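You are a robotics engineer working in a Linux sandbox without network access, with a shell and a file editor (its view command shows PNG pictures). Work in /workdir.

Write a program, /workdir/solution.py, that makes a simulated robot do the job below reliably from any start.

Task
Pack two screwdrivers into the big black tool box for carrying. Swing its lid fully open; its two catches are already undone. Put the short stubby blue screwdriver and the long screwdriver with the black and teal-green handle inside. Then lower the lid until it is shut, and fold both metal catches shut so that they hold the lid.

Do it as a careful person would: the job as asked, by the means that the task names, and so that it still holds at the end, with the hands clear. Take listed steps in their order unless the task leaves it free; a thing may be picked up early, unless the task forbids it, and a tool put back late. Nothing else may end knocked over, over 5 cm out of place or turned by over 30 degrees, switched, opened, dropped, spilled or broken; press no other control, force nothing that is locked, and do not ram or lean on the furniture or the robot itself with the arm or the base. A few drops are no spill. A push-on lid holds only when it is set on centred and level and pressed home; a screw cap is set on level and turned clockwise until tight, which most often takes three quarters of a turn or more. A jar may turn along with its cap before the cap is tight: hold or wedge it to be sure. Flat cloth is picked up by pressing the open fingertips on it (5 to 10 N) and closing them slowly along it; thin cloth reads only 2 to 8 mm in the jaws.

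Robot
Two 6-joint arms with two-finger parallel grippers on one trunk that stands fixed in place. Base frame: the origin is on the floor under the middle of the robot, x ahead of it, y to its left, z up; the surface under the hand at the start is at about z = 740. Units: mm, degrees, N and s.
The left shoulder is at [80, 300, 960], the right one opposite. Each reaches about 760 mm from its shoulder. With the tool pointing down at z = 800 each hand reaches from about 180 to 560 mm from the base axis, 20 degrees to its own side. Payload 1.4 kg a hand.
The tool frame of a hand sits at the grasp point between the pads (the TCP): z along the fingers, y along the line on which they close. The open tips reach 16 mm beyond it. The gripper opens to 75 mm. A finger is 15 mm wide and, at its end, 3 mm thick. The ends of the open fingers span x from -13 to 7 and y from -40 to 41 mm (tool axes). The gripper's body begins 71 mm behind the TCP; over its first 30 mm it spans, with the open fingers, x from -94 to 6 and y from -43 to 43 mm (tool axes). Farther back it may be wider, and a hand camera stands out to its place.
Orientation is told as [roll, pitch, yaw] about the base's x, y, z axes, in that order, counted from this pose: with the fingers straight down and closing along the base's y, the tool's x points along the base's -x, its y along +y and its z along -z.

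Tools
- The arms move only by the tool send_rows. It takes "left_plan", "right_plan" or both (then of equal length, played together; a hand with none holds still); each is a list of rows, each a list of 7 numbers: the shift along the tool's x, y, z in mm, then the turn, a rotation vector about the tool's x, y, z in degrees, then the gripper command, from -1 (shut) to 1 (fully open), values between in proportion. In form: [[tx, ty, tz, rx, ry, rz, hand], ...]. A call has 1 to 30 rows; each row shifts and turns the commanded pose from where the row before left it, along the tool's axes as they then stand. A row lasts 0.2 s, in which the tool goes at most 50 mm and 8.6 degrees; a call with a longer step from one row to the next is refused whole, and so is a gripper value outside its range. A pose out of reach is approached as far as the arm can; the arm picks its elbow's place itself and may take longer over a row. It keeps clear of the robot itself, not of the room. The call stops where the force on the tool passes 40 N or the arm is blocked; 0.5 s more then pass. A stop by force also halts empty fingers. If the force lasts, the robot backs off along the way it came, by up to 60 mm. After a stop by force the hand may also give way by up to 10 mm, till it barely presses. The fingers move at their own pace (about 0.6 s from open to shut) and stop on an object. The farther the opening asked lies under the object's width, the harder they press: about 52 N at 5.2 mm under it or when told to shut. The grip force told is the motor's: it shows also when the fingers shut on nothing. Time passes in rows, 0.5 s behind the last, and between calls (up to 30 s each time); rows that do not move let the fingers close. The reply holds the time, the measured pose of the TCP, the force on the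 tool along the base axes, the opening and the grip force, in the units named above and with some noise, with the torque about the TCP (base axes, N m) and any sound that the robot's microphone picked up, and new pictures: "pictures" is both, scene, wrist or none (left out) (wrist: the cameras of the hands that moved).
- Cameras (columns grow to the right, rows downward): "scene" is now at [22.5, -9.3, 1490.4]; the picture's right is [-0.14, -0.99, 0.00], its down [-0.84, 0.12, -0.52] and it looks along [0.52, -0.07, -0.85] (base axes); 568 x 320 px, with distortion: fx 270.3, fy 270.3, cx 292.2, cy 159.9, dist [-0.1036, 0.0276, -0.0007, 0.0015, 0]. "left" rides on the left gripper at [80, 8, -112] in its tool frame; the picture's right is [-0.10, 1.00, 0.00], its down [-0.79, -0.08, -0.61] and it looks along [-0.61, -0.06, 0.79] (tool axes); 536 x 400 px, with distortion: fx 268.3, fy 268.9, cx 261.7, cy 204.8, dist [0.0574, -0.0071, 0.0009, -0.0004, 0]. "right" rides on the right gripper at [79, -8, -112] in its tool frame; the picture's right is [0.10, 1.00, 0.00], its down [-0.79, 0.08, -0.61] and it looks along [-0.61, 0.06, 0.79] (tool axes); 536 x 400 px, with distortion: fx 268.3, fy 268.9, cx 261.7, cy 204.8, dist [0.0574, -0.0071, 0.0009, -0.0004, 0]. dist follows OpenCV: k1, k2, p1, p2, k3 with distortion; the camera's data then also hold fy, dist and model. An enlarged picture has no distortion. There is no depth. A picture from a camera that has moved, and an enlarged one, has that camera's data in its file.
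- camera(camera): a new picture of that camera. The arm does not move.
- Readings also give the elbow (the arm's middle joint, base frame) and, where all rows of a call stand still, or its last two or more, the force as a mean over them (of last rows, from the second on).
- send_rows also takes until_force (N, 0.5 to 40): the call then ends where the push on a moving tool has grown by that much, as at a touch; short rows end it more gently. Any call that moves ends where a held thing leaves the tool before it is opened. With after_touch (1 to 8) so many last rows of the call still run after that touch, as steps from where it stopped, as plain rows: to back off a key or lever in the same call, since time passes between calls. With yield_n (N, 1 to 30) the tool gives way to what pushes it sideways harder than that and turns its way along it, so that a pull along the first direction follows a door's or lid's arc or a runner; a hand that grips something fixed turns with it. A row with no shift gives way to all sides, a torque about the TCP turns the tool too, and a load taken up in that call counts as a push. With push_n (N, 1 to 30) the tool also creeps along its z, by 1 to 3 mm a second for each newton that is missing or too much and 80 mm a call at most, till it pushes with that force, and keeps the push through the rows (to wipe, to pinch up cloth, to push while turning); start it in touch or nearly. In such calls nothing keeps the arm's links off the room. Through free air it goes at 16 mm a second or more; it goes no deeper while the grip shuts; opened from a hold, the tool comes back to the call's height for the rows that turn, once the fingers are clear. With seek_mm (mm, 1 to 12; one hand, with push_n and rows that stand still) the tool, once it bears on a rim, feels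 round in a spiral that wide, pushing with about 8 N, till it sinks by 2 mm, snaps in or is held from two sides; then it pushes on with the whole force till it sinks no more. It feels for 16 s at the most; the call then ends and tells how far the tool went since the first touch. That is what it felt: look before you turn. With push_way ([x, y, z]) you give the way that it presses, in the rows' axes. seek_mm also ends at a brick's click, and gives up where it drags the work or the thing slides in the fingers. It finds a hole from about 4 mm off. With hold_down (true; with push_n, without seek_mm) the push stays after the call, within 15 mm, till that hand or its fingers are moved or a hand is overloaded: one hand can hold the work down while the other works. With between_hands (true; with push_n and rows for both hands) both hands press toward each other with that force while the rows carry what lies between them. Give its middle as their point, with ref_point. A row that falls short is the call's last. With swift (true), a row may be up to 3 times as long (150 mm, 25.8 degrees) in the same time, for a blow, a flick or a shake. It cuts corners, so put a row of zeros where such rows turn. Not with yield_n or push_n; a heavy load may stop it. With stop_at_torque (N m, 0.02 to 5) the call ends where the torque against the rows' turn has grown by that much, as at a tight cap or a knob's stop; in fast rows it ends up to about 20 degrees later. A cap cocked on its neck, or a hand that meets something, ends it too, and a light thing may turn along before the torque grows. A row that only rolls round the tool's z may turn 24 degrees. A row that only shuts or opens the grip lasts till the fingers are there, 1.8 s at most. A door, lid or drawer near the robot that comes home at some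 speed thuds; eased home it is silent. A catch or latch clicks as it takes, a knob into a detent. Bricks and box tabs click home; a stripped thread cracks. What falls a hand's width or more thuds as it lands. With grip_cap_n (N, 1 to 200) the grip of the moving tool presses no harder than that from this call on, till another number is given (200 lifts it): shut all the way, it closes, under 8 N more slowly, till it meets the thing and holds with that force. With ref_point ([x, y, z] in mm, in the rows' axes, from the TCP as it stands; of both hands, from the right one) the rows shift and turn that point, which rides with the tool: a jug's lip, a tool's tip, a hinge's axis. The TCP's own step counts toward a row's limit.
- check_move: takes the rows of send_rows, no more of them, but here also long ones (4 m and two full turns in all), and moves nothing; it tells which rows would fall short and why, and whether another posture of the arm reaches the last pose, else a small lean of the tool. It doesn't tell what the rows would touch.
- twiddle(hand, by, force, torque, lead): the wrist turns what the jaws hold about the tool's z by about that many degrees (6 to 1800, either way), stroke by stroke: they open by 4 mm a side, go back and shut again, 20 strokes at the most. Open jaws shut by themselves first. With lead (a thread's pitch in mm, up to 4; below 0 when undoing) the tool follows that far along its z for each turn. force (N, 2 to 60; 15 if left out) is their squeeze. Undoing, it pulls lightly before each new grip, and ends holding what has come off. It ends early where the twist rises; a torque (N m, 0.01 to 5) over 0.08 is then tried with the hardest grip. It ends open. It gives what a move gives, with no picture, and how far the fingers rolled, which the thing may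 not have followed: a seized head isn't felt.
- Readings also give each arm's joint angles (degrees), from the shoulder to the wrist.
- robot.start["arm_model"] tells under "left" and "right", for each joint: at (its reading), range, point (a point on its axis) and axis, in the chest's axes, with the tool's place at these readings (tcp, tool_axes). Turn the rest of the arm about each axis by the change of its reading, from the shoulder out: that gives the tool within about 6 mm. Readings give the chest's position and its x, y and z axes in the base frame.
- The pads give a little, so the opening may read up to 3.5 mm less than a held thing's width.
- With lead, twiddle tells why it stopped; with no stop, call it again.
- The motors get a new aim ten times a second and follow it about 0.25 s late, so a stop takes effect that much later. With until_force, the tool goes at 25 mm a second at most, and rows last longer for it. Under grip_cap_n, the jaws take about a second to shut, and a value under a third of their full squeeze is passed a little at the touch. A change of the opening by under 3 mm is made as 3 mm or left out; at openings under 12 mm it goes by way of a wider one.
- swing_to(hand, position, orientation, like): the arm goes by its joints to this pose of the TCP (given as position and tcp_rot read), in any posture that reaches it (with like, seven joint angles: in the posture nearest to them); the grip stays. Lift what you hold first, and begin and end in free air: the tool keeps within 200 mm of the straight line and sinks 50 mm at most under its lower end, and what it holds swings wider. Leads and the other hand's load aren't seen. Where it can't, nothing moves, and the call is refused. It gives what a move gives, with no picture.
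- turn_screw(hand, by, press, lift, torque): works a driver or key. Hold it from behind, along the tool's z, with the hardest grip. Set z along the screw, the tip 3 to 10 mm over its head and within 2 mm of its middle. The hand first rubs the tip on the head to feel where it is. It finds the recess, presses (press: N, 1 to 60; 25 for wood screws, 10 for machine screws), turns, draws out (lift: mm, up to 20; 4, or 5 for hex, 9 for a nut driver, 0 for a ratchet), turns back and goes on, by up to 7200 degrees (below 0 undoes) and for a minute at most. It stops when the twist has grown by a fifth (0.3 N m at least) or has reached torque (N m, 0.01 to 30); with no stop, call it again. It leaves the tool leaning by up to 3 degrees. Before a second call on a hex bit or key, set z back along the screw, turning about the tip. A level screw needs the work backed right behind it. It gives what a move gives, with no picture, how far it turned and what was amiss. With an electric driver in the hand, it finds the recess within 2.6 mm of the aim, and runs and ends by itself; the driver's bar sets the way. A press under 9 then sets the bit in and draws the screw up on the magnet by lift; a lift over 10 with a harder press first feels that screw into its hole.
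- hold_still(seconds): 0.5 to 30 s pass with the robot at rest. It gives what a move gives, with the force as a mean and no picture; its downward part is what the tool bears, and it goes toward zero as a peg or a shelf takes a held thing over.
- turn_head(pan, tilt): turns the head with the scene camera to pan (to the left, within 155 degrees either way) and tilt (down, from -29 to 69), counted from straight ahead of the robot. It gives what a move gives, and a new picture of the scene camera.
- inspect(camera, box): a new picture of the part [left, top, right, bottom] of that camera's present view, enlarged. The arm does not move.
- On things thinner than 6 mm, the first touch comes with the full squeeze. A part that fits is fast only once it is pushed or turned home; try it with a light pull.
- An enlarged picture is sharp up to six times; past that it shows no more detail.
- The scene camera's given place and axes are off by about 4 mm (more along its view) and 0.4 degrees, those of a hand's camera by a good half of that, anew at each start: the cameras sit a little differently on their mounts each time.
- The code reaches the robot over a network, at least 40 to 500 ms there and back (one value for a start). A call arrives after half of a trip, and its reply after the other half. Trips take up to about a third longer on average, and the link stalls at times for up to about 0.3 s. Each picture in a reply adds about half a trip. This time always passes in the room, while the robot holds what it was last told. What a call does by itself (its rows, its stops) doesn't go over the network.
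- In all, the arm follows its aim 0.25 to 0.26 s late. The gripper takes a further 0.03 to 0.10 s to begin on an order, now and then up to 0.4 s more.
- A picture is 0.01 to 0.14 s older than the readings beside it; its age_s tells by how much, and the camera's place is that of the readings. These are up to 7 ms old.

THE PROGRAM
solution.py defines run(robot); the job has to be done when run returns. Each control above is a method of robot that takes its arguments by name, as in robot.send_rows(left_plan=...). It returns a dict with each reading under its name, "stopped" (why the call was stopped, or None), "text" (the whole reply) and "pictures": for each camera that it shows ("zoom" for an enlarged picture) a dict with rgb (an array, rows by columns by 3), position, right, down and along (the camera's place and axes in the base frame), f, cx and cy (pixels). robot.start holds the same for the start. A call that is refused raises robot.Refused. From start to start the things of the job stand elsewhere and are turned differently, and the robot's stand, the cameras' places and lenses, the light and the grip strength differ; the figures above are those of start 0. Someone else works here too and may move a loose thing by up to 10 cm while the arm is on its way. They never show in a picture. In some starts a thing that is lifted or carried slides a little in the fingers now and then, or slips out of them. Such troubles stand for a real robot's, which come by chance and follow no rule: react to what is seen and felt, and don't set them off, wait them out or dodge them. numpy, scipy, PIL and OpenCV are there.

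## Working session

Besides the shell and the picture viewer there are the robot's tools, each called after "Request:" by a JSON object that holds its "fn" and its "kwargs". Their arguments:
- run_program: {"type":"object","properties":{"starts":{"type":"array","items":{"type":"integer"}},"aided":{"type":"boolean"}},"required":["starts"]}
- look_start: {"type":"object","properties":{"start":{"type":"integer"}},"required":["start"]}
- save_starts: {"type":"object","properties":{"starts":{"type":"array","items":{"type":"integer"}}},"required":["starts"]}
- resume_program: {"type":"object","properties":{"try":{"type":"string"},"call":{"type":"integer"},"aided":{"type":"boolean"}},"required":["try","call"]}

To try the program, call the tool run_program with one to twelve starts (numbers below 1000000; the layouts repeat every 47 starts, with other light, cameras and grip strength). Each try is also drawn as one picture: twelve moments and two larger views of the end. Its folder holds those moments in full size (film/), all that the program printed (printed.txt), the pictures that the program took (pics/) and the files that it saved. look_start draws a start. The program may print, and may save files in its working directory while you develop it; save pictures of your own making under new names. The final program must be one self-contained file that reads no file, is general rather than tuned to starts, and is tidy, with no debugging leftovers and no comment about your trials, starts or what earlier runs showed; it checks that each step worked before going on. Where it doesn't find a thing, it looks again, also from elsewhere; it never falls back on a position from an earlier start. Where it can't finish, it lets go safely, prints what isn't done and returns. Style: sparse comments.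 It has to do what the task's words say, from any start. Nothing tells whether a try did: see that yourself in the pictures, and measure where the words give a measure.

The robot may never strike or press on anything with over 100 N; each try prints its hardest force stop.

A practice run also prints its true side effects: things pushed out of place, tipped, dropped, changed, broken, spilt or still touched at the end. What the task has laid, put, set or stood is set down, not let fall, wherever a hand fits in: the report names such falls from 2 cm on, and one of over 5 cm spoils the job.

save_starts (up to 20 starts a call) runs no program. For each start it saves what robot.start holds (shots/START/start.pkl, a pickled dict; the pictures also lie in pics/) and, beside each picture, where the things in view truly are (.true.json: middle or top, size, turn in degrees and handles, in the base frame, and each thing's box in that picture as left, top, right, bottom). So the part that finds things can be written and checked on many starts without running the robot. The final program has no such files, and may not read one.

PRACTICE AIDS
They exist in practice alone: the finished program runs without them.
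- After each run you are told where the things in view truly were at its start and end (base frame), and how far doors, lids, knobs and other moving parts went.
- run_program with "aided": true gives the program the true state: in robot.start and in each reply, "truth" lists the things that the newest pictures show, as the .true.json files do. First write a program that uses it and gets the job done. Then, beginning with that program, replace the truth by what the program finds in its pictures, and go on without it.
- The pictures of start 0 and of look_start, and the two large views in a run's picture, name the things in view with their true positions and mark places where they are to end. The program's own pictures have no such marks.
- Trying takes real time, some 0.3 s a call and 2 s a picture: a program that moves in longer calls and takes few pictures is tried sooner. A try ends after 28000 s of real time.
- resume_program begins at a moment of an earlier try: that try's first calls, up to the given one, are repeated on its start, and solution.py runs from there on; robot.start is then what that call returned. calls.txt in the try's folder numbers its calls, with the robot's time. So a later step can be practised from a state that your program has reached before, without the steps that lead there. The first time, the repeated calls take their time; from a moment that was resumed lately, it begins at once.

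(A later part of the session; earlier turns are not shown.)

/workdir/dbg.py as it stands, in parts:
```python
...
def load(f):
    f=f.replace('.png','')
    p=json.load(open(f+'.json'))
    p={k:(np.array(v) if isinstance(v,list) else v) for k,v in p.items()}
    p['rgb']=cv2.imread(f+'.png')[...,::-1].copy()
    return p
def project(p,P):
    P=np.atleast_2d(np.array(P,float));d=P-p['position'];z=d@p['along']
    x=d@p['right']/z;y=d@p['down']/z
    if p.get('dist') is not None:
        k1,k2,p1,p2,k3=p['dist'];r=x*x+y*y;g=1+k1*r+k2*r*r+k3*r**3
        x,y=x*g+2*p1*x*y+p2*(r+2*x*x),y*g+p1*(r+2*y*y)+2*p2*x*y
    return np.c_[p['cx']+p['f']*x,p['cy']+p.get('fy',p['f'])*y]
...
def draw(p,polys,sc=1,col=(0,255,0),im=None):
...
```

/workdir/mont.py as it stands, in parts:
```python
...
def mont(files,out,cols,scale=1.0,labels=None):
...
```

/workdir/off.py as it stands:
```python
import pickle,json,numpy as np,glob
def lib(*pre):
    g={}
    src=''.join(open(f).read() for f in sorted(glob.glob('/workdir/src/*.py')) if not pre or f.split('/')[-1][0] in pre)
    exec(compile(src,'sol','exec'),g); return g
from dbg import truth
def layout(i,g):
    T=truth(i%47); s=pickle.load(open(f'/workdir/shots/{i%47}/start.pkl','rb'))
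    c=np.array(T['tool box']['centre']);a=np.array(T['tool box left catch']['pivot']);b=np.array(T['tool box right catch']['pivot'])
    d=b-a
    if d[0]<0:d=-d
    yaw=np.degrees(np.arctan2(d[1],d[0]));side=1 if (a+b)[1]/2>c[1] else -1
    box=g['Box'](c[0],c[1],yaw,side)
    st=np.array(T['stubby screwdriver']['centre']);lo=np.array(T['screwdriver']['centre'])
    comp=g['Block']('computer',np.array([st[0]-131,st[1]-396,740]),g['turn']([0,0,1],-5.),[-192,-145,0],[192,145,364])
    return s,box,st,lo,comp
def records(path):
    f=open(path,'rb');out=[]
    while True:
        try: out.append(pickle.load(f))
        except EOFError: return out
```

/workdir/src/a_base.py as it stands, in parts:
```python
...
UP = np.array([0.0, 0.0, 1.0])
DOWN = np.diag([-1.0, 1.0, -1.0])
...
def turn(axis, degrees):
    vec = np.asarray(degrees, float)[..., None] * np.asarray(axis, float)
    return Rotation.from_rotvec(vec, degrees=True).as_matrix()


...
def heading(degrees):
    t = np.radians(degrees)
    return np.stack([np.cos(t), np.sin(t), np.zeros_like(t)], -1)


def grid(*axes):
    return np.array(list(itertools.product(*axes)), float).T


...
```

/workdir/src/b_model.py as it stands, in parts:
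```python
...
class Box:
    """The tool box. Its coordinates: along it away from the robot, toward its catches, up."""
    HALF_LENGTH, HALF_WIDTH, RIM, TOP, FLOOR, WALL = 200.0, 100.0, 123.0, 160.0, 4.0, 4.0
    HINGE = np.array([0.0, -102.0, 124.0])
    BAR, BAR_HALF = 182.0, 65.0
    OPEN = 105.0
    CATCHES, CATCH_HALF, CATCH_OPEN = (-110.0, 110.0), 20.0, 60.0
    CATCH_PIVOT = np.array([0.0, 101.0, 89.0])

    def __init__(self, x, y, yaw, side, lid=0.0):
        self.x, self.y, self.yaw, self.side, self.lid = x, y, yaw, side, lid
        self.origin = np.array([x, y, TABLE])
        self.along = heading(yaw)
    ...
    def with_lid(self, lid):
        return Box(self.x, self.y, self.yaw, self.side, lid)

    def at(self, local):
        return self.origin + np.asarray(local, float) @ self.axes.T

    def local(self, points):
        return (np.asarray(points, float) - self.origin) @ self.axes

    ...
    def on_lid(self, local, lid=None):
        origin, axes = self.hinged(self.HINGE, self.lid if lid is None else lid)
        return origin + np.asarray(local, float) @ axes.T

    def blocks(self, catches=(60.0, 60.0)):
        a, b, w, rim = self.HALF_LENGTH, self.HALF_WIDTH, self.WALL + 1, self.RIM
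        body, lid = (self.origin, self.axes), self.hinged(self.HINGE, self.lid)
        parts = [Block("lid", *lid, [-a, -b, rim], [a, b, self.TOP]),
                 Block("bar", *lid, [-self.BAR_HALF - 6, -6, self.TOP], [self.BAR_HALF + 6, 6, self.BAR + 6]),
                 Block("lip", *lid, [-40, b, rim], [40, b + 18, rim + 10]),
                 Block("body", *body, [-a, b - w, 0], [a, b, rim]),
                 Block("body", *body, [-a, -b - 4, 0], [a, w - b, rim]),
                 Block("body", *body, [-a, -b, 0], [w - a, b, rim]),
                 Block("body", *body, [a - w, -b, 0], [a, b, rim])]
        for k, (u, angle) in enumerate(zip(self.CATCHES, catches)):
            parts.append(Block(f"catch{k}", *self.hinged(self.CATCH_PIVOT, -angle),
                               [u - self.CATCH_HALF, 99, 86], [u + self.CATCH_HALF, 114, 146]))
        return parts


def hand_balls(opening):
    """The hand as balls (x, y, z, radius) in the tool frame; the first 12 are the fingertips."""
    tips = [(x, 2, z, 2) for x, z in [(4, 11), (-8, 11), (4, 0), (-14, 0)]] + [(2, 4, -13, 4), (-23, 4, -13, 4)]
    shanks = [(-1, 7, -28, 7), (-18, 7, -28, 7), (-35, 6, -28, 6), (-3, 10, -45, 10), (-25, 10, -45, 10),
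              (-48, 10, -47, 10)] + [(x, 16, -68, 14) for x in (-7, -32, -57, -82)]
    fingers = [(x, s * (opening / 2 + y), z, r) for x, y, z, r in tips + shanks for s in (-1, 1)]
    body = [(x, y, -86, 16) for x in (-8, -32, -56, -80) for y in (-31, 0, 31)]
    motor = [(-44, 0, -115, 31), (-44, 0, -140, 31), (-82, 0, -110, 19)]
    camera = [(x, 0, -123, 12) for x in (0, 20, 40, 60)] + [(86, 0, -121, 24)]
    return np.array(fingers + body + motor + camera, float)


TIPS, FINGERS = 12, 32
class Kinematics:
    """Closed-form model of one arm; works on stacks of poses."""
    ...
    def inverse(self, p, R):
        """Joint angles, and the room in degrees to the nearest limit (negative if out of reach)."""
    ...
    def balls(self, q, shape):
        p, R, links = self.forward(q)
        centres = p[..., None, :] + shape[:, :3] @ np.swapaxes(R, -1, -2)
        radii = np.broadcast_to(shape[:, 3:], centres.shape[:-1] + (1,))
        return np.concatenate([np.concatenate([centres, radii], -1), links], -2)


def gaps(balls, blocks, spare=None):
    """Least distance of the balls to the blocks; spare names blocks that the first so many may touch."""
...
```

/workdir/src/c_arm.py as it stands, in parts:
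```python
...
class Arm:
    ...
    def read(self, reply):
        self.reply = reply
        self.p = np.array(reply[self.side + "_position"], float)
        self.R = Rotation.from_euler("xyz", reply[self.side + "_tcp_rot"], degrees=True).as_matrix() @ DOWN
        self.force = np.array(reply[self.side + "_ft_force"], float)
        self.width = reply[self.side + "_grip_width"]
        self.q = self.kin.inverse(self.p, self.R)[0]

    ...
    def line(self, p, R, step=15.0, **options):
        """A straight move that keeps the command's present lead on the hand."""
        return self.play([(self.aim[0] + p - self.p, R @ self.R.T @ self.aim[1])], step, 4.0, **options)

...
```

View /workdir/v/m1.png

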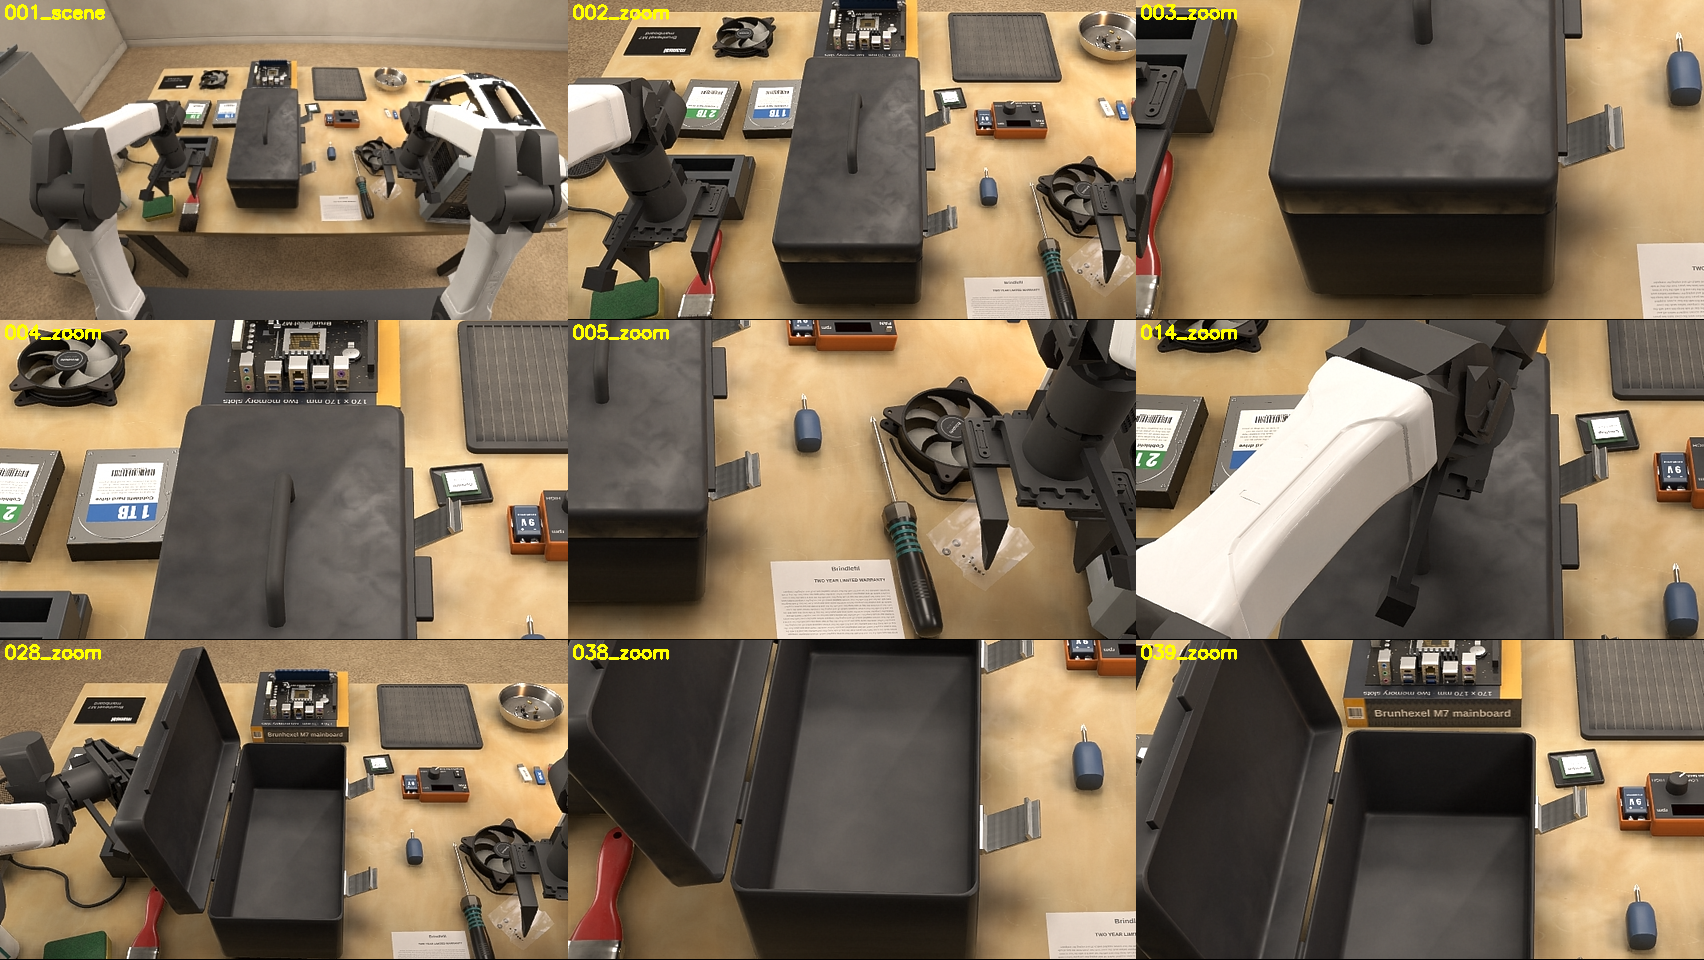

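```bash
cd /workdir; cat > t1.py <<'E'
from dbg import *; from off import *; from mont import mont
g=lib('a','b'); Box=g['Box']
box=Box(629,80.3,0,-1)
def rr(a,b,r,h,n=6):
    P=[]
    for sx,sy,t0 in [(1,1,0),(-1,1,90),(-1,-1,180),(1,-1,270)]:
        for t in np.radians(np.linspace(t0,t0+90,n)): P.append([sx*(a-r)+r*np.cos(t),sy*(b-r)+r*np.sin(t),h])
    return np.array(P+P[:1])
ims=[]
for f in ['runs/011_start0/pics/003_zoom','runs/011_start0/pics/004_zoom']:
    p=load(f)
    im=draw(p,[box.at(rr(200,100,14,h)) for h in (0,123,166)]+[box.at([[-65,0,166],[-65,0,186],[65,0,186],[65,0,166]])],1.7)
    ims.append(im)
b=box.with_lid(105)
for f in ['runs/009_start0/pics/028_zoom','runs/009_start0/pics/039_zoom']:
    p=load(f)
    im=draw(p,[box.at(rr(200,100,14,h)) for h in (0,123)]+[b.on_lid(rr(200,100,14,h)) for h in (124,166)],1.7)
    ims.append(im)
mont(ims,'v/m1.png',2)
E
python3 t1.py; grep -n "box \[" runs/009_start0/log.txt runs/009_start0/printed.txt 2>/dev/null| sed -n 18,30p | cut -c1-260
```

```text
runs/009_start0/printed.txt:20:  l t25.7 p[626 249 978] lag[-3.7 -7.7 23.1] [-1.7 -0.9 -2.3] F[-4.5 -0.6  4.1] w13.2 q[ 11  42  87 -18 -55 -59] box [626.0, 90.0] -1.0 84.4 60.0 60.0 
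runs/009_start0/printed.txt:21:  l t26.7 p[625 271 959] lag[-5.  -0.8 19.2] [-1.3 -0.8 -2.1] F[-6.3  2.3  5. ] w13.2 q[ 14  48  89 -35 -60 -72] box [626.0, 90.0] -1.0 99.2 60.0 60.0 
runs/009_start0/printed.txt:22:  l t28.9 p[626 278 959] lag[-3.4  6.8 19.1] [-1.2 -0.8 -0.9] F[0.6 1.6 0.4] w49.8 q[ 15  48  89 -35 -60 -72] box [626.0, 90.0] -1.0 101.7 60.0 60.0 
runs/009_start0/printed.txt:23:  l t29.9 p[636 278 934] lag[ 3.8 17.9  3. ] [ 0.3 -0.6  2.6] F[-3.1  3.1  1.1] w49.8 q[ 14  48  90 -29 -53 -64] box [626.0, 90.0] -1.0 105.0 60.0 60.0 
runs/009_start0/printed.txt:24:  l t30.9 p[636 277 934] lag[ 9.  27.8 -7.5] [0.8 0.1 5. ] F[ 0.9  4.9 -1.4] w49.8 q[ 13  48  89 -28 -53 -64] box [626.0, 90.0] -1.0 105.0 60.0 60.0 
runs/009_start0/printed.txt:25:  l t31.9 p[631 260 936] lag[  9.   21.1 -16.9] [1.  1.7 4.9] F[-1.3  3.6 -2.8] w49.8 q[ 12  47  89 -25 -54 -63] box [622.0, 72.0] -1.0 104.9 60.0 60.0 
runs/009_start0/printed.txt:26:  l t32.9 p[628 259 944] lag[  7.4  16.2 -17.7] [0.8 2.2 4. ] F[ 3.1  2.  -3.1] w49.8 q[ 12  47  89 -25 -56 -63] box [622.0, 72.0] -1.0 102.6 60.0 60.0 
runs/009_start0/printed.txt:27:  l t33.8 p[629 260 949] lag[  6.6  12.8 -15.1] [0.4 1.6 3. ] F[ 4.4  3.4 -1.8] w49.8 q[ 12  47  89 -27 -56 -64] box [622.0, 72.0] -1.0 102.2 60.0 60.0 
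runs/009_start0/printed.txt:28:  l t35.0 p[598 277 964] lag[ 3.4 -2.2 -5.8] [-0.   0.3 -0.2] F[ 6.4  1.3 -2.8] w50.2 q[ 15  41  95 -26 -61 -61] box [622.0, 72.0] -1.0 105.0 60.0 60.0 
runs/009_start0/printed.txt:29:  l t36.5 p[625 269 956] lag[-1.7  2.2  3. ] [ 0.1 -0.7 -0.3] F[-6.2 -1.   1. ] w50.2 q[ 13  45  90 -27 -56 -63] box [622.0, 72.0] -1.0 105.0 60.0 60.0 
runs/009_start0/printed.txt:30:  l t37.5 p[630 267 952] lag[-0.5  3.8  5.6] [ 0.1 -0.7  0. ] F[-5.1 -0.3  1.3] w49.8 q[ 13  46  89 -26 -55 -64] box [622.0, 72.0] -1.0 105.0 60.0 60.0 
runs/009_start0/printed.txt:31:  l t38.5 p[630 266 946] lag[0.  4.5 3.7] [ 0.1 -0.3  0.5] F[-6.1 -0.6  1. ] w50.2 q[ 13  46  89 -26 -55 -64] box [622.0, 72.0] -1.0 105.0 60.0 60.0 
runs/009_start0/printed.txt:32:  l t40.3 p[631 264 952] lag[0.6 3.  9.3] [ 0.1 -1.4 -0.3] F[-2.1  0.7  2.8] w13.5 q[ 13  46  89 -27 -56 -64] box [622.0, 72.0] -1.0 105.0 60.0 60.0 
```

View /workdir/v/m1.png

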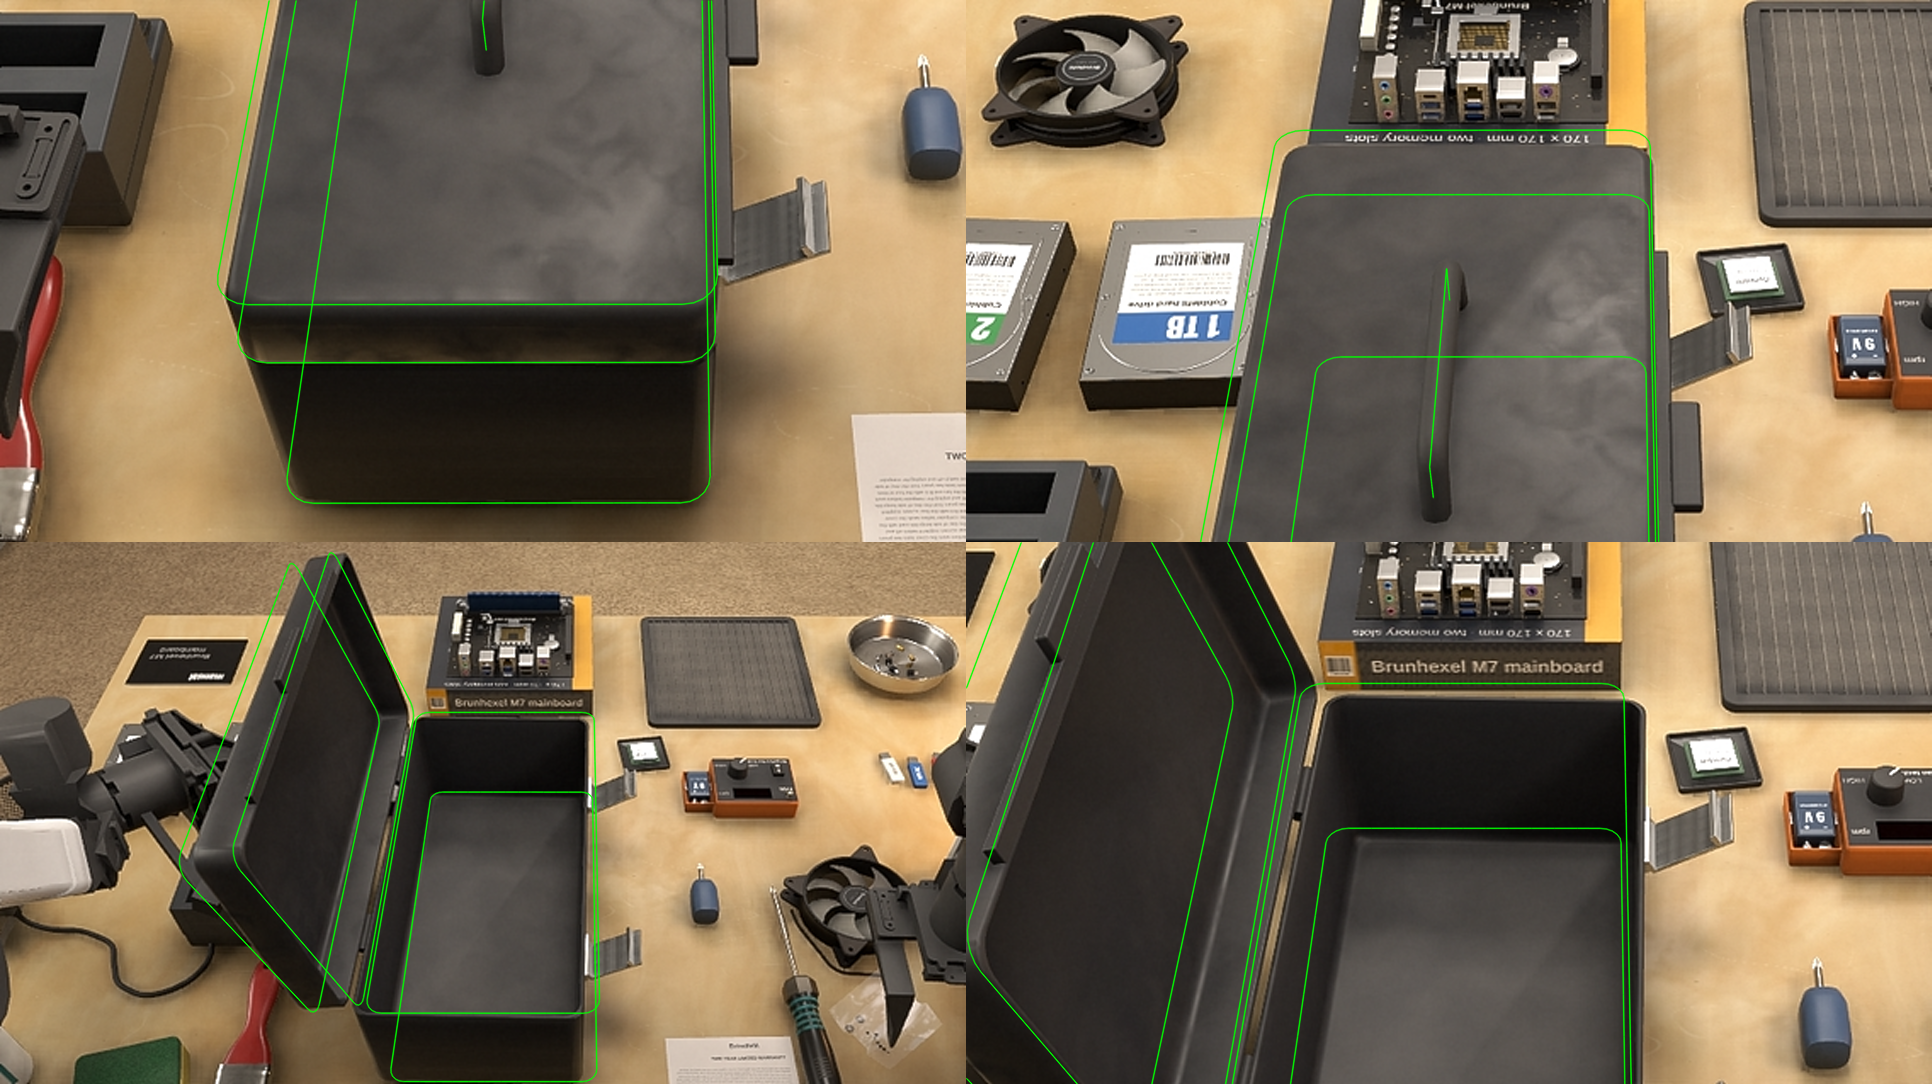

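```bash
cd /workdir; grep -v "^F " runs/012_start0/log.txt | cut -c1-250 | tail -62 | grep -v "elbow\|chest\|head pan\|joint angles\|moment\|grip_width\|finger_force" ; grep -n "RESULT\|TOUCH\|tips\|catch" runs/011_start0/log.txt | cut -c1-200
```

```text
left joints allow a turn about the tool's z of: [100.0, -30.0]
right joints allow a turn about the tool's z of: [0.0, -40.0]
stops so far: 1
[-10.9, 11.8, 2.4] [-8.5, -15.0, 3.4]
time_s: 113.5
left_position: [757.3, 189.5, 872.6]
left_tcp_rot: [10.5, -66.2, -46.5]
left_ft_force: [-15.7, 13.1, 2.4]
left_mean force: [-13.26, 12.93, 1.38]
right_position: [764.2, -26.8, 884.1]
right_tcp_rot: [-66.2, -26.4, 119.4]
right_ft_force: [0.8, -10.9, 3.1]
right_mean force: [-3.54, -12.9, 3.81]
right hand out of reach, approached as far as the arm can: row 2 (row 2: the arm is stretched; short by 0.0 mm and 0.0 degrees)
left joints allow a turn about the tool's z of: [100.0, -30.0]
right joints allow a turn about the tool's z of: [0.0, -40.0]
stops so far: 1
[-11.0, 13.5, 1.3] [1.1, -10.9, 2.4]
time_s: 115.6
left_position: [759.0, 187.5, 872.4]
left_tcp_rot: [11.2, -66.0, -46.4]
left_ft_force: [-17.0, 14.2, 1.2]
right_position: [764.7, -27.2, 883.5]
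right_tcp_rot: [-66.1, -26.2, 118.8]
right_ft_force: [-1.2, -11.7, 4.1]
right hand out of reach, approached as far as the arm can: row 1 (row 1: the arm is stretched; short by 0.0 mm and 0.0 degrees)
left joints allow a turn about the tool's z of: [100.0, -30.0]
right joints allow a turn about the tool's z of: [0.0, -40.0]
stops so far: 1
[-9.5, 13.5, 0.6] [0.5, -12.5, 1.6]
3:catch 0 1 -110.0 90.0 50.0 0.0 21.489320636049214 21.046520950972763
4:catch 0 -1 -110.0 90.0 50.0 0.0 15.536593594118813 21.5156841547744
8:TOUCH right 0 0 911.5
10:TOUCH right 0 1 910.9
12:TOUCH right 0 2 910.3
17:TOUCH left 0 0 909.7
19:TOUCH left 0 1 908.7
21:TOUCH left 0 2 908.5
33:tips [-109.  116.  131.] [-110. -105.  132.]
58:RESULT 0 24 True True
59:tips [-133.  105.  129.] [-116.  -96.  131.]
64:catch 1 1 110.0 50.0 70.0 -60.0 17.82565532256986 7.142203747733902
65:catch 1 -1 110.0 50.0 70.0 0.0 13.709709515463697 12.276631874305682
70:TOUCH right 1 0 914.6
72:TOUCH right 1 1 914.2
74:TOUCH right 1 2 913.5
80:TOUCH left 1 0 917.2
82:TOUCH left 1 1 916.5
84:TOUCH left 1 2 915.6
101:tips [111. 114. 133.] [ 109. -106.  128.]
117:RESULT 1 15 False True
118:tips [108. 115. 124.] [ 111. -106.  122.]
```

```bash
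cd /workdir; python3 - <<'E'
import re
s=open('src/b_model.py').read()
s=s.replace("BAR, BAR_HALF = 182.0, 65.0","BAR, BAR_HALF = 185.0, 65.0")
s=s.replace("[(4, 11), (-8, 11), (4, 0), (-14, 0)]","[(4, 13), (-9, 13), (4, 0), (-14, 0)]")
s=s.replace("[-self.BAR_HALF - 6, -6, self.TOP], [self.BAR_HALF + 6, 6, self.BAR + 6]","[-self.BAR_HALF - 7, -7, self.TOP], [self.BAR_HALF + 7, 7, self.BAR + 7]")
open('src/b_model.py','w').write(s)
E
cat > t2.py <<'E'
from off import *; import sys,time
g=lib('a','b'); globals().update(g)
def frames(yaw,tilt,lean): return turn(UP,yaw)@turn([1,0,0],lean)@turn([0,1,0],-np.asarray(tilt,float))@DOWN
OBJ={'stubby':[(-12,15),(0,15),(12,15),(35,4),(50,3)],'long':[(-70,16),(-45,16),(-20,16),(5,16),(25,14),(60,4),(100,4),(140,4),(185,4)]}
for i in range(47):
    s,box,st,lo,comp=layout(i,g);box=box.with_lid(105);K=Kinematics(s,'right');out=f"{i:2d} s{box.side:+d} ({box.x:.0f},{box.y:.0f},{box.yaw:.0f}) st{box.local(st)[:2].round()}"
    blocks=box.blocks()+[comp]
    for name,c,oy in (('stubby',st-[14,0,0],0),('long',lo-[52,3.6,0],4)):
        res=[]
        for tilt in (0,10,20,30,40,50):
            D,L=grid([0,-10,10,20,30],[0,10,20])
            R=frames(oy+D,tilt,L);p=c+UP*5+0*R[:,0]
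            q,room=K.inverse(p,R);gp=gaps(K.balls(q,hand_balls(52)),blocks)
            q2,room2=K.inverse(p-R[:,:,2]*50,R);gp=np.minimum(gp,gaps(K.balls(q2,hand_balls(52)),blocks));room=np.minimum(room,room2)
            sc=np.minimum(gp,22)-abs(D)*.2-abs(L)*.3-100*(room<2);k=sc.argmax()
            if room[k]<2: continue
            pick=(gp[k],D[k],L[k])
            a=frames(0,tilt,0).T@[1,0,0]
            load=np.array([[*(a*t),r] for t,r in OBJ[name]])
            shape=np.r_[load,hand_balls(40)]
            PI,PS,LE,U,F=grid([0,10,20] if name=='stubby' else [0,-5],range(-20,61,10),[-20,0,15,30],range(-160,41,20),range(-60,61,20))
            R=frames(box.yaw+PS,tilt+PI,LE)
            low=((R[:,2,:]@shape[:len(load)+TIPS,:3].T)-shape[:len(load)+TIPS,3]).min(1)
            p=box.at(np.c_[U,F,4-low])
            q,room=K.inverse(p,R);ok=np.nonzero((room>2)&(K.inverse(p+UP*130,R)[1]>2))[0]
            if not len(ok): continue
            B=K.balls(q[ok],shape);gp=np.minimum(gaps(B,blocks),(B[:,len(load)+FINGERS:,2]-B[:,len(load)+FINGERS:,3]).min(1)-744+8)
            o=np.argsort(-gp)[:400];ok=ok[o];gp=gp[o]
            for dz in (45,90,130): gp=np.minimum(gp,gaps(K.balls(K.inverse(p[ok]+UP*dz,R[ok])[0],shape),blocks))
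            sc=np.minimum(gp,25)-.1*abs(LE[ok])-.15*abs(PI[ok]);j=sc.argmax();k2=ok[j]
            res.append((min(pick[0],22)-abs(pick[1])*.2-abs(pick[2])*.3+sc[j],f"t{tilt} pick g{pick[0]:.0f} d{pick[1]:.0f} l{pick[2]:.0f} put g{gp[j]:.0f} pi{PI[k2]:.0f} ps{PS[k2]:.0f} l{LE[k2]:.0f} u{U[k2]:.0f} f{F[k2]:.0f}"))
        out+=' | '+(max(res)[1] if res else 'NONE')
    print(out,flush=True)
E
time python3 t2.py
```

```text
 0 s-1 (629,80,-0) st[ 32. 220.] | t40 pick g30 d0 l0 put g17 pi10 ps-10 l30 u0 f-20 | t50 pick g81 d0 l0 put g12 pi0 ps20 l0 u-20 f0
 1 s-1 (576,88,-5) st[ 50. 174.] | t40 pick g25 d0 l10 put g24 pi0 ps-10 l30 u0 f-40 | t50 pick g70 d0 l0 put g18 pi-5 ps20 l0 u0 f0
 2 s-1 (621,107,-10) st[ 73. 187.] | t50 pick g25 d0 l0 put g3 pi0 ps0 l30 u-20 f-20 | t50 pick g73 d0 l0 put g3 pi0 ps0 l30 u-20 f-20
 3 s+1 (688,71,-6) st[ -54. -218.] | t50 pick g24 d10 l0 put g-10 pi0 ps20 l0 u-80 f0 | t40 pick g80 d0 l0 put g-6 pi-5 ps0 l15 u-140 f-20
 4 s+1 (631,40,-6) st[  47. -176.] | t50 pick g17 d10 l20 put g11 pi0 ps20 l-20 u-20 f0 | t50 pick g81 d0 l0 put g11 pi0 ps20 l-20 u-20 f0
 5 s+1 (547,84,4) st[  -3. -224.] | t50 pick g25 d10 l10 put g11 pi0 ps-20 l0 u-20 f-20 | t50 pick g76 d0 l0 put g11 pi0 ps-20 l15 u-20 f0
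 6 s-1 (528,82,4) st[ 15. 224.] | t30 pick g35 d0 l0 put g24 pi0 ps20 l0 u-20 f0 | t30 pick g73 d0 l0 put g24 pi0 ps20 l0 u-20 f0
 7 s+1 (560,77,5) st[ -20. -216.] | t50 pick g21 d10 l10 put g15 pi0 ps0 l-20 u0 f-20 | t50 pick g76 d0 l0 put g12 pi0 ps-20 l0 u-20 f0
 8 s-1 (636,33,-4) st[ 39. 221.] | t50 pick g26 d0 l0 put g17 pi0 ps0 l30 u0 f-40 | t40 pick g88 d0 l0 put g16 pi0 ps-20 l30 u0 f-20
 9 s+1 (684,14,3) st[ -34. -203.] | t50 pick g22 d10 l10 put g5 pi0 ps10 l0 u-20 f-20 | t50 pick g86 d0 l0 put g9 pi-5 ps-20 l30 u-20 f20
10 s+1 (640,95,-2) st[  28. -184.] | t50 pick g22 d20 l20 put g-3 pi0 ps60 l0 u-100 f60 | t50 pick g73 d0 l0 put g-3 pi0 ps60 l0 u-100 f60
11 s+1 (651,81,5) st[ -59. -217.] | t50 pick g25 d0 l10 put g6 pi0 ps-20 l30 u-20 f20 | t50 pick g79 d0 l0 put g6 pi0 ps-20 l30 u-20 f20
12 s-1 (623,31,1) st[ 33. 172.] | t40 pick g22 d10 l10 put g24 pi0 ps-10 l30 u0 f-40 | t50 pick g54 d0 l0 put g18 pi-5 ps20 l0 u0 f0
13 s+1 (583,71,-0) st[ -72. -211.] | t50 pick g28 d0 l10 put g11 pi0 ps20 l-20 u-20 f0 | t40 pick g71 d0 l0 put g0 pi0 ps40 l0 u-60 f40
14 s-1 (603,24,-3) st[ 15. 163.] | t30 pick g21 d0 l20 put g31 pi10 ps10 l15 u0 f-20 | t40 pick g55 d0 l0 put g17 pi0 ps20 l0 u0 f0
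15 s+1 (520,77,-4) st[   5. -217.] | t0 pick g35 d0 l20 put g4 pi10 ps10 l0 u-160 f0 | t20 pick g71 d0 l0 put g-6 pi0 ps0 l0 u-140 f0
16 s+1 (631,123,3) st[ -33. -212.] | t50 pick g21 d0 l10 put g-3 pi0 ps60 l0 u-100 f60 | t50 pick g70 d0 l0 put g-3 pi0 ps60 l0 u-100 f60
17 s+1 (600,-6,-7) st[  32. -181.] | t50 pick g21 d10 l20 put g11 pi0 ps-20 l0 u-20 f0 | t50 pick g86 d0 l0 put g12 pi0 ps-20 l0 u-20 f0
18 s-1 (591,47,6) st[  0. 188.] | t30 pick g26 d0 l20 put g31 pi10 ps10 l15 u0 f-20 | t40 pick g64 d0 l0 put g17 pi0 ps20 l0 u0 f0
19 s+1 (570,58,-3) st[  50. -196.] | t50 pick g25 d10 l20 put g5 pi0 ps-10 l15 u-20 f40 | t50 pick g79 d0 l0 put g5 pi0 ps-10 l15 u-20 f40
20 s-1 (578,61,-0) st[ 33. 201.] | t40 pick g23 d10 l0 put g31 pi0 ps10 l15 u0 f-20 | t40 pick g80 d0 l0 put g17 pi0 ps20 l0 u0 f0
21 s-1 (576,9,-1) st[ 39. 198.] | t40 pick g23 d0 l0 put g36 pi0 ps10 l0 u20 f0 | t30 pick g78 d0 l0 put g24 pi0 ps20 l0 u-20 f0
22 s-1 (547,137,-0) st[ 14. 227.] | t40 pick g21 d0 l0 put g20 pi0 ps0 l30 u0 f-40 | t40 pick g59 d0 l0 put g16 pi0 ps-20 l30 u0 f-20
23 s-1 (631,-16,1) st[ 27. 174.] | t40 pick g22 d0 l20 put g31 pi0 ps10 l15 u0 f-20 | t50 pick g60 d0 l0 put g18 pi-5 ps20 l0 u0 f0
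24 s+1 (549,-2,-2) st[  17. -188.] | t50 pick g21 d10 l20 put g15 pi0 ps-10 l-20 u0 f-20 | t50 pick g80 d0 l0 put g13 pi-5 ps-20 l0 u-20 f0
25 s-1 (542,84,3) st[  7. 225.] | t30 pick g29 d0 l0 put g30 pi10 ps10 l0 u0 f0 | t20 pick g76 d0 l0 put g23 pi0 ps-10 l30 u-20 f-40
26 s-1 (542,85,-1) st[ 20. 175.] | t30 pick g30 d10 l10 put g30 pi10 ps10 l0 u0 f0 | t20 pick g51 d0 l0 put g23 pi0 ps-10 l30 u-20 f-40
27 s+1 (595,67,1) st[  11. -157.] | t50 pick g-3 d20 l20 put g11 pi0 ps-20 l15 u-20 f0 | t50 pick g41 d0 l0 put g11 pi0 ps-20 l15 u-20 f0
28 s-1 (576,52,-3) st[ 44. 190.] | t40 pick g23 d0 l0 put g31 pi0 ps10 l15 u0 f-20 | t30 pick g74 d0 l0 put g21 pi0 ps10 l15 u-20 f0
29 s-1 (592,100,0) st[-32. 240.] | t50 pick g27 d0 l0 put g17 pi0 ps0 l30 u20 f-40 | t50 pick g76 d0 l0 put g13 pi-5 ps20 l0 u-20 f0
30 s+1 (629,36,3) st[  20. -227.] | t50 pick g27 d10 l10 put g15 pi0 ps10 l-20 u0 f-20 | t50 pick g86 d0 l0 put g15 pi0 ps20 l-20 u0 f0
31 s+1 (613,1,6) st[  28. -195.] | t40 pick g17 d10 l20 put g22 pi0 ps-10 l15 u0 f20 | t40 pick g57 d0 l0 put g16 pi0 ps20 l0 u-20 f0
32 s+1 (603,101,-8) st[  34. -188.] | t50 pick g24 d10 l20 put g-5 pi0 ps50 l-20 u-60 f40 | t50 pick g70 d0 l0 put g-5 pi0 ps50 l-20 u-60 f40
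33 s-1 (540,79,-5) st[ 34. 167.] | t40 pick g23 d10 l10 put g30 pi0 ps10 l0 u0 f0 | t20 pick g52 d0 l0 put g23 pi0 ps0 l30 u-20 f-40
34 s-1 (561,128,4) st[ 33. 221.] | t40 pick g30 d0 l0 put g16 pi0 ps-20 l30 u0 f-20 | t40 pick g66 d0 l0 put g16 pi0 ps-20 l30 u0 f-20
35 s+1 (586,66,0) st[  23. -156.] | t50 pick g-3 d20 l20 put g11 pi0 ps20 l-20 u-20 f0 | t50 pick g42 d0 l0 put g11 pi0 ps20 l-20 u-20 f0
36 s-1 (628,82,1) st[-73. 220.] | t50 pick g21 d0 l10 put g17 pi0 ps-10 l30 u0 f-20 | t50 pick g76 d0 l0 put g12 pi0 ps20 l0 u-20 f0
37 s-1 (570,126,-6) st[ 12. 216.] | t50 pick g28 d10 l0 put g17 pi0 ps-10 l30 u0 f-20 | t50 pick g65 d0 l0 put g12 pi0 ps20 l0 u-20 f0
38 s-1 (640,36,-7) st[ 41. 172.] | t40 pick g28 d0 l10 put g17 pi10 ps-10 l30 u20 f-20 | t50 pick g76 d0 l0 put g12 pi0 ps20 l0 u0 f0
39 s-1 (545,149,-1) st[ 18. 239.] | t50 pick g28 d0 l0 put g17 pi0 ps0 l30 u0 f-40 | t50 pick g65 d0 l0 put g12 pi0 ps20 l0 u0 f0
40 s-1 (589,27,6) st[-51. 213.] | t40 pick g22 d0 l20 put g30 pi0 ps10 l0 u0 f0 | t30 pick g89 d0 l0 put g21 pi0 ps10 l15 u-20 f0
41 s-1 (575,51,1) st[ 31. 192.] | t40 pick g25 d0 l10 put g30 pi0 ps10 l0 u0 f0 | t30 pick g65 d0 l0 put g21 pi0 ps10 l15 u-20 f0
42 s+1 (595,55,-9) st[  46. -190.] | t50 pick g25 d10 l20 put g-0 pi0 ps30 l-20 u-40 f20 | t50 pick g79 d0 l0 put g-0 pi0 ps30 l-20 u-40 f20
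43 s+1 (521,50,11) st[   1. -194.] | t40 pick g17 d20 l20 put g29 pi0 ps-10 l0 u0 f0 | t30 pick g33 d0 l0 put g23 pi0 ps-20 l0 u-20 f0
44 s-1 (587,58,-9) st[ 53. 192.] | t40 pick g25 d0 l0 put g24 pi0 ps-10 l30 u0 f-40 | t50 pick g79 d0 l0 put g18 pi-5 ps20 l0 u0 f0
45 s-1 (599,112,11) st[-27. 201.] | t50 pick g21 d20 l20 put g17 pi0 ps0 l30 u0 f-40 | t50 pick g70 d0 l0 put g12 pi0 ps20 l0 u-20 f0
46 s+1 (537,35,6) st[   4. -176.] | t40 pick g9 d20 l20 put g25 pi0 ps10 l-20 u0 f-20 | t40 pick g38 d0 l0 put g20 pi-5 ps-20 l0 u-20 f0
real	2m42.371s
user	2m39.412s
sys	0m2.749s
```

```bash
cd /workdir; cat > t3.py <<'E'
from off import *; import sys,time
g=lib('a','b'); globals().update(g)
def frames(yaw,tilt,lean): return turn(UP,yaw)@turn([1,0,0],lean)@turn([0,1,0],-np.asarray(tilt,float))@DOWN
OBJ={'stubby':[(-12,15),(0,15),(12,15),(35,4),(50,3)],'long':[(-70,16),(-45,16),(-20,16),(5,16),(25,14),(60,4),(100,4),(140,4),(185,4)]}
rng=np.random.default_rng(0)
def search(K,box,blocks,name,tlo,thi):
    ob=np.array(OBJ[name],float);n=len(ob);H=hand_balls(40)
    # tilt, pitch, psi, lean, u, f, grasp
    lo=np.array([tlo,-35,-110,-45,-180,-80,0]);hi=np.array([thi,50,150,45,60,80,0.1])
    if name=='long': lo[[1,2,6]]=-6,-45,-55;hi[[1,2,6]]=8,45,15
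    def ev(X):
        R=frames(box.yaw+X[:,2],X[:,0]+X[:,1],X[:,3]);a=frames(box.yaw+X[:,2],X[:,1],X[:,3])@[-1,0,0]
        c=R[:,:,2]*5-a*X[:,6:7]
        O=np.concatenate([c[:,None]+a[:,None]*ob[:,:1],np.broadcast_to(ob[:,1:],(len(X),n,1))],-1)
        low=np.minimum((O[...,2]-O[...,3]).min(1),((R[:,2,:]@H[:TIPS,:3].T)-H[:TIPS,3]).min(1))
        p=box.at(np.c_[X[:,4:6],4-low]);O[...,:3]+=p[:,None]
        q,room=K.inverse(p,R);B=K.balls(q,H)
        gp=np.minimum(gaps(np.concatenate([O,B],1),blocks),(B[:,FINGERS:,2]-B[:,FINGERS:,3]).min(1)-744+8)
        fall=(p+c)[:,2]-759
        return np.minimum(gp,30)+2*np.minimum(room-3,0)-np.maximum(fall-10,0),gp,fall
    X=lo+(hi-lo)*rng.random((6000,7))
    for it in range(7):
        s=ev(X)[0];E=X[np.argsort(-s)[:40]]
        X=np.r_[E,np.clip(np.repeat(E,25,0)+rng.normal(size=(1000,7))*(hi-lo)*.1*.7**it,lo,hi)]
    s,gp,fall=ev(X);k=s.argmax()
    return f"{s[k]:3.0f} {np.round(X[k]).astype(int).tolist()}"
for i in [2,3,4,9,10,11,13,15,16,19,27,32,42,0]:
    s,box,st,lo,comp=layout(i,g);box=box.with_lid(105);out=f"{i:2d} s{box.side:+d} ({box.x:.0f},{box.y:.0f},{box.yaw:.0f})"
    blocks=box.blocks()+[comp]
    K=Kinematics(s,'right');L=Kinematics(s,'left')
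    print(out,'| stub',search(K,box,blocks,'stubby',35,45),'| long',search(K,box,blocks,'long',0,50),'| left',search(L,box,blocks,'long',0,50),flush=True)
E
time python3 t3.py
```

```text
 2 s-1 (621,107,-10) | stub  19 [40, 10, -12, 35, -5, -28, 0] | long  19 [46, 2, -11, 35, -5, -29, 14] | left  30 [33, -6, 15, 8, -8, -11, 13]
 3 s+1 (688,71,-6) | stub   2 [42, -20, -6, 15, -145, -7, 0] | long   6 [34, -6, 1, 12, -140, -17, -42] | left  29 [40, 5, -19, 4, -2, -4, 15]
 4 s+1 (631,40,-6) | stub  13 [40, -26, -3, 4, -151, 4, 0] | long  15 [22, -6, 0, 4, -147, 1, -54] | left  30 [24, 8, -16, -21, -13, -18, 14]
 9 s+1 (684,14,3) | stub  19 [41, 7, 28, -9, -19, 14, 0] | long  21 [44, 6, -17, 21, -7, 12, 3] | left  24 [39, 3, 13, -28, -2, -29, 15]
10 s+1 (640,95,-2) | stub   8 [45, -26, 0, 8, -150, -11, 0] | long   7 [26, -5, -1, 12, -148, 7, -51] | left  30 [28, 1, -12, -12, -8, -21, 15]
11 s+1 (651,81,5) | stub  15 [41, 9, 29, -12, -24, 16, 0] | long  17 [44, 8, -20, 21, -14, 5, -8] | left  30 [34, -5, -7, -20, -11, -20, 15]
13 s+1 (583,71,-0) | stub  16 [36, -26, 1, 2, -153, 13, 0] | long  16 [20, -6, 2, -2, -146, -11, -53] | left  30 [17, -2, -10, -16, -13, -21, 13]
15 s+1 (520,77,-4) | stub  12 [41, -26, 0, 4, -151, 28, 0] | long  14 [22, -6, 0, 4, -148, 29, -53] | left  30 [9, -2, -6, 1, -21, 4, 15]
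16 s+1 (631,123,3) | stub   8 [43, -26, -1, 12, -150, -4, 0] | long  11 [24, -6, -1, 12, -148, -3, -53] | left  30 [29, -6, -13, -18, -11, -16, 13]
19 s+1 (570,58,-3) | stub  16 [35, -26, 1, -1, -153, 14, 0] | long  16 [17, -6, 9, -11, -147, -17, -55] | left  30 [15, 0, 0, -7, -11, 2, 15]
27 s+1 (595,67,1) | stub  18 [42, 8, 12, -36, -6, -28, 0] | long  19 [45, 4, 13, -35, -7, -26, 14] | left  30 [13, 5, -6, -18, -21, -22, 5]
32 s+1 (603,101,-8) | stub   5 [43, -20, 0, -1, -146, -23, 0] | long   6 [31, -6, 8, 3, -141, -2, -45] | left  30 [10, 6, -3, -28, -24, -35, 3]
42 s+1 (595,55,-9) | stub  10 [44, -26, 0, 5, -149, 28, 0] | long  11 [26, -6, 0, 2, -144, 20, -54] | left  30 [21, 0, -11, -18, -11, -17, 15]
 0 s-1 (629,80,-0) | stub  28 [41, 3, -8, 32, 3, -36, 0] | long  24 [45, 3, 15, 8, -5, -4, 13] | left  30 [29, 0, -18, 7, -10, -7, 15]
real	0m35.251s
user	0m34.328s
sys	0m0.967s
```

```bash
cd /workdir; cat > t1.py <<'E'
from dbg import *; from off import *; from mont import mont
g=lib('a','b'); globals().update(g)
p=load('runs/011_start0/pics/005_zoom')
def ortho(p,c,yaw,L,W,z,sc=5):
    s,t=np.meshgrid(np.arange(-L,L,1/sc),np.arange(W,-W,-1/sc))
    P=np.array([c[0],c[1],z])+s[...,None]*heading(yaw)+t[...,None]*heading(yaw+90)
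    uv=project(p,P.reshape(-1,3)).reshape(*s.shape,2).astype(np.float32)
    im=cv2.remap(p['rgb'][...,::-1],uv[...,0],uv[...,1],cv2.INTER_CUBIC)
    for k in range(-L,L,10):
        x=int((k+L)*sc);cv2.line(im,(x,0),(x,12 if k%50 else 30),(0,0,255),1)
        if k%50==0: cv2.putText(im,str(k),(x+2,40),0,.5,(0,0,255),1)
    for k in (-15,0,15): cv2.line(im,(0,int((W-k)*sc)),(40,int((W-k)*sc)),(0,0,255),1)
    return im
a=ortho(p,(526,-227),4,160,35,756);b=ortho(p,(660,-140),0,160,35,755)
ims=[cv2.imread(f'shots/{i}/pics/000_right.png') for i in (0,27,35)]
r=np.concatenate(ims,1)[:,:1600]
cv2.imwrite('v/m1.png',np.concatenate([a,b,r]))
E
python3 t1.py
```

```text
(no output)
```

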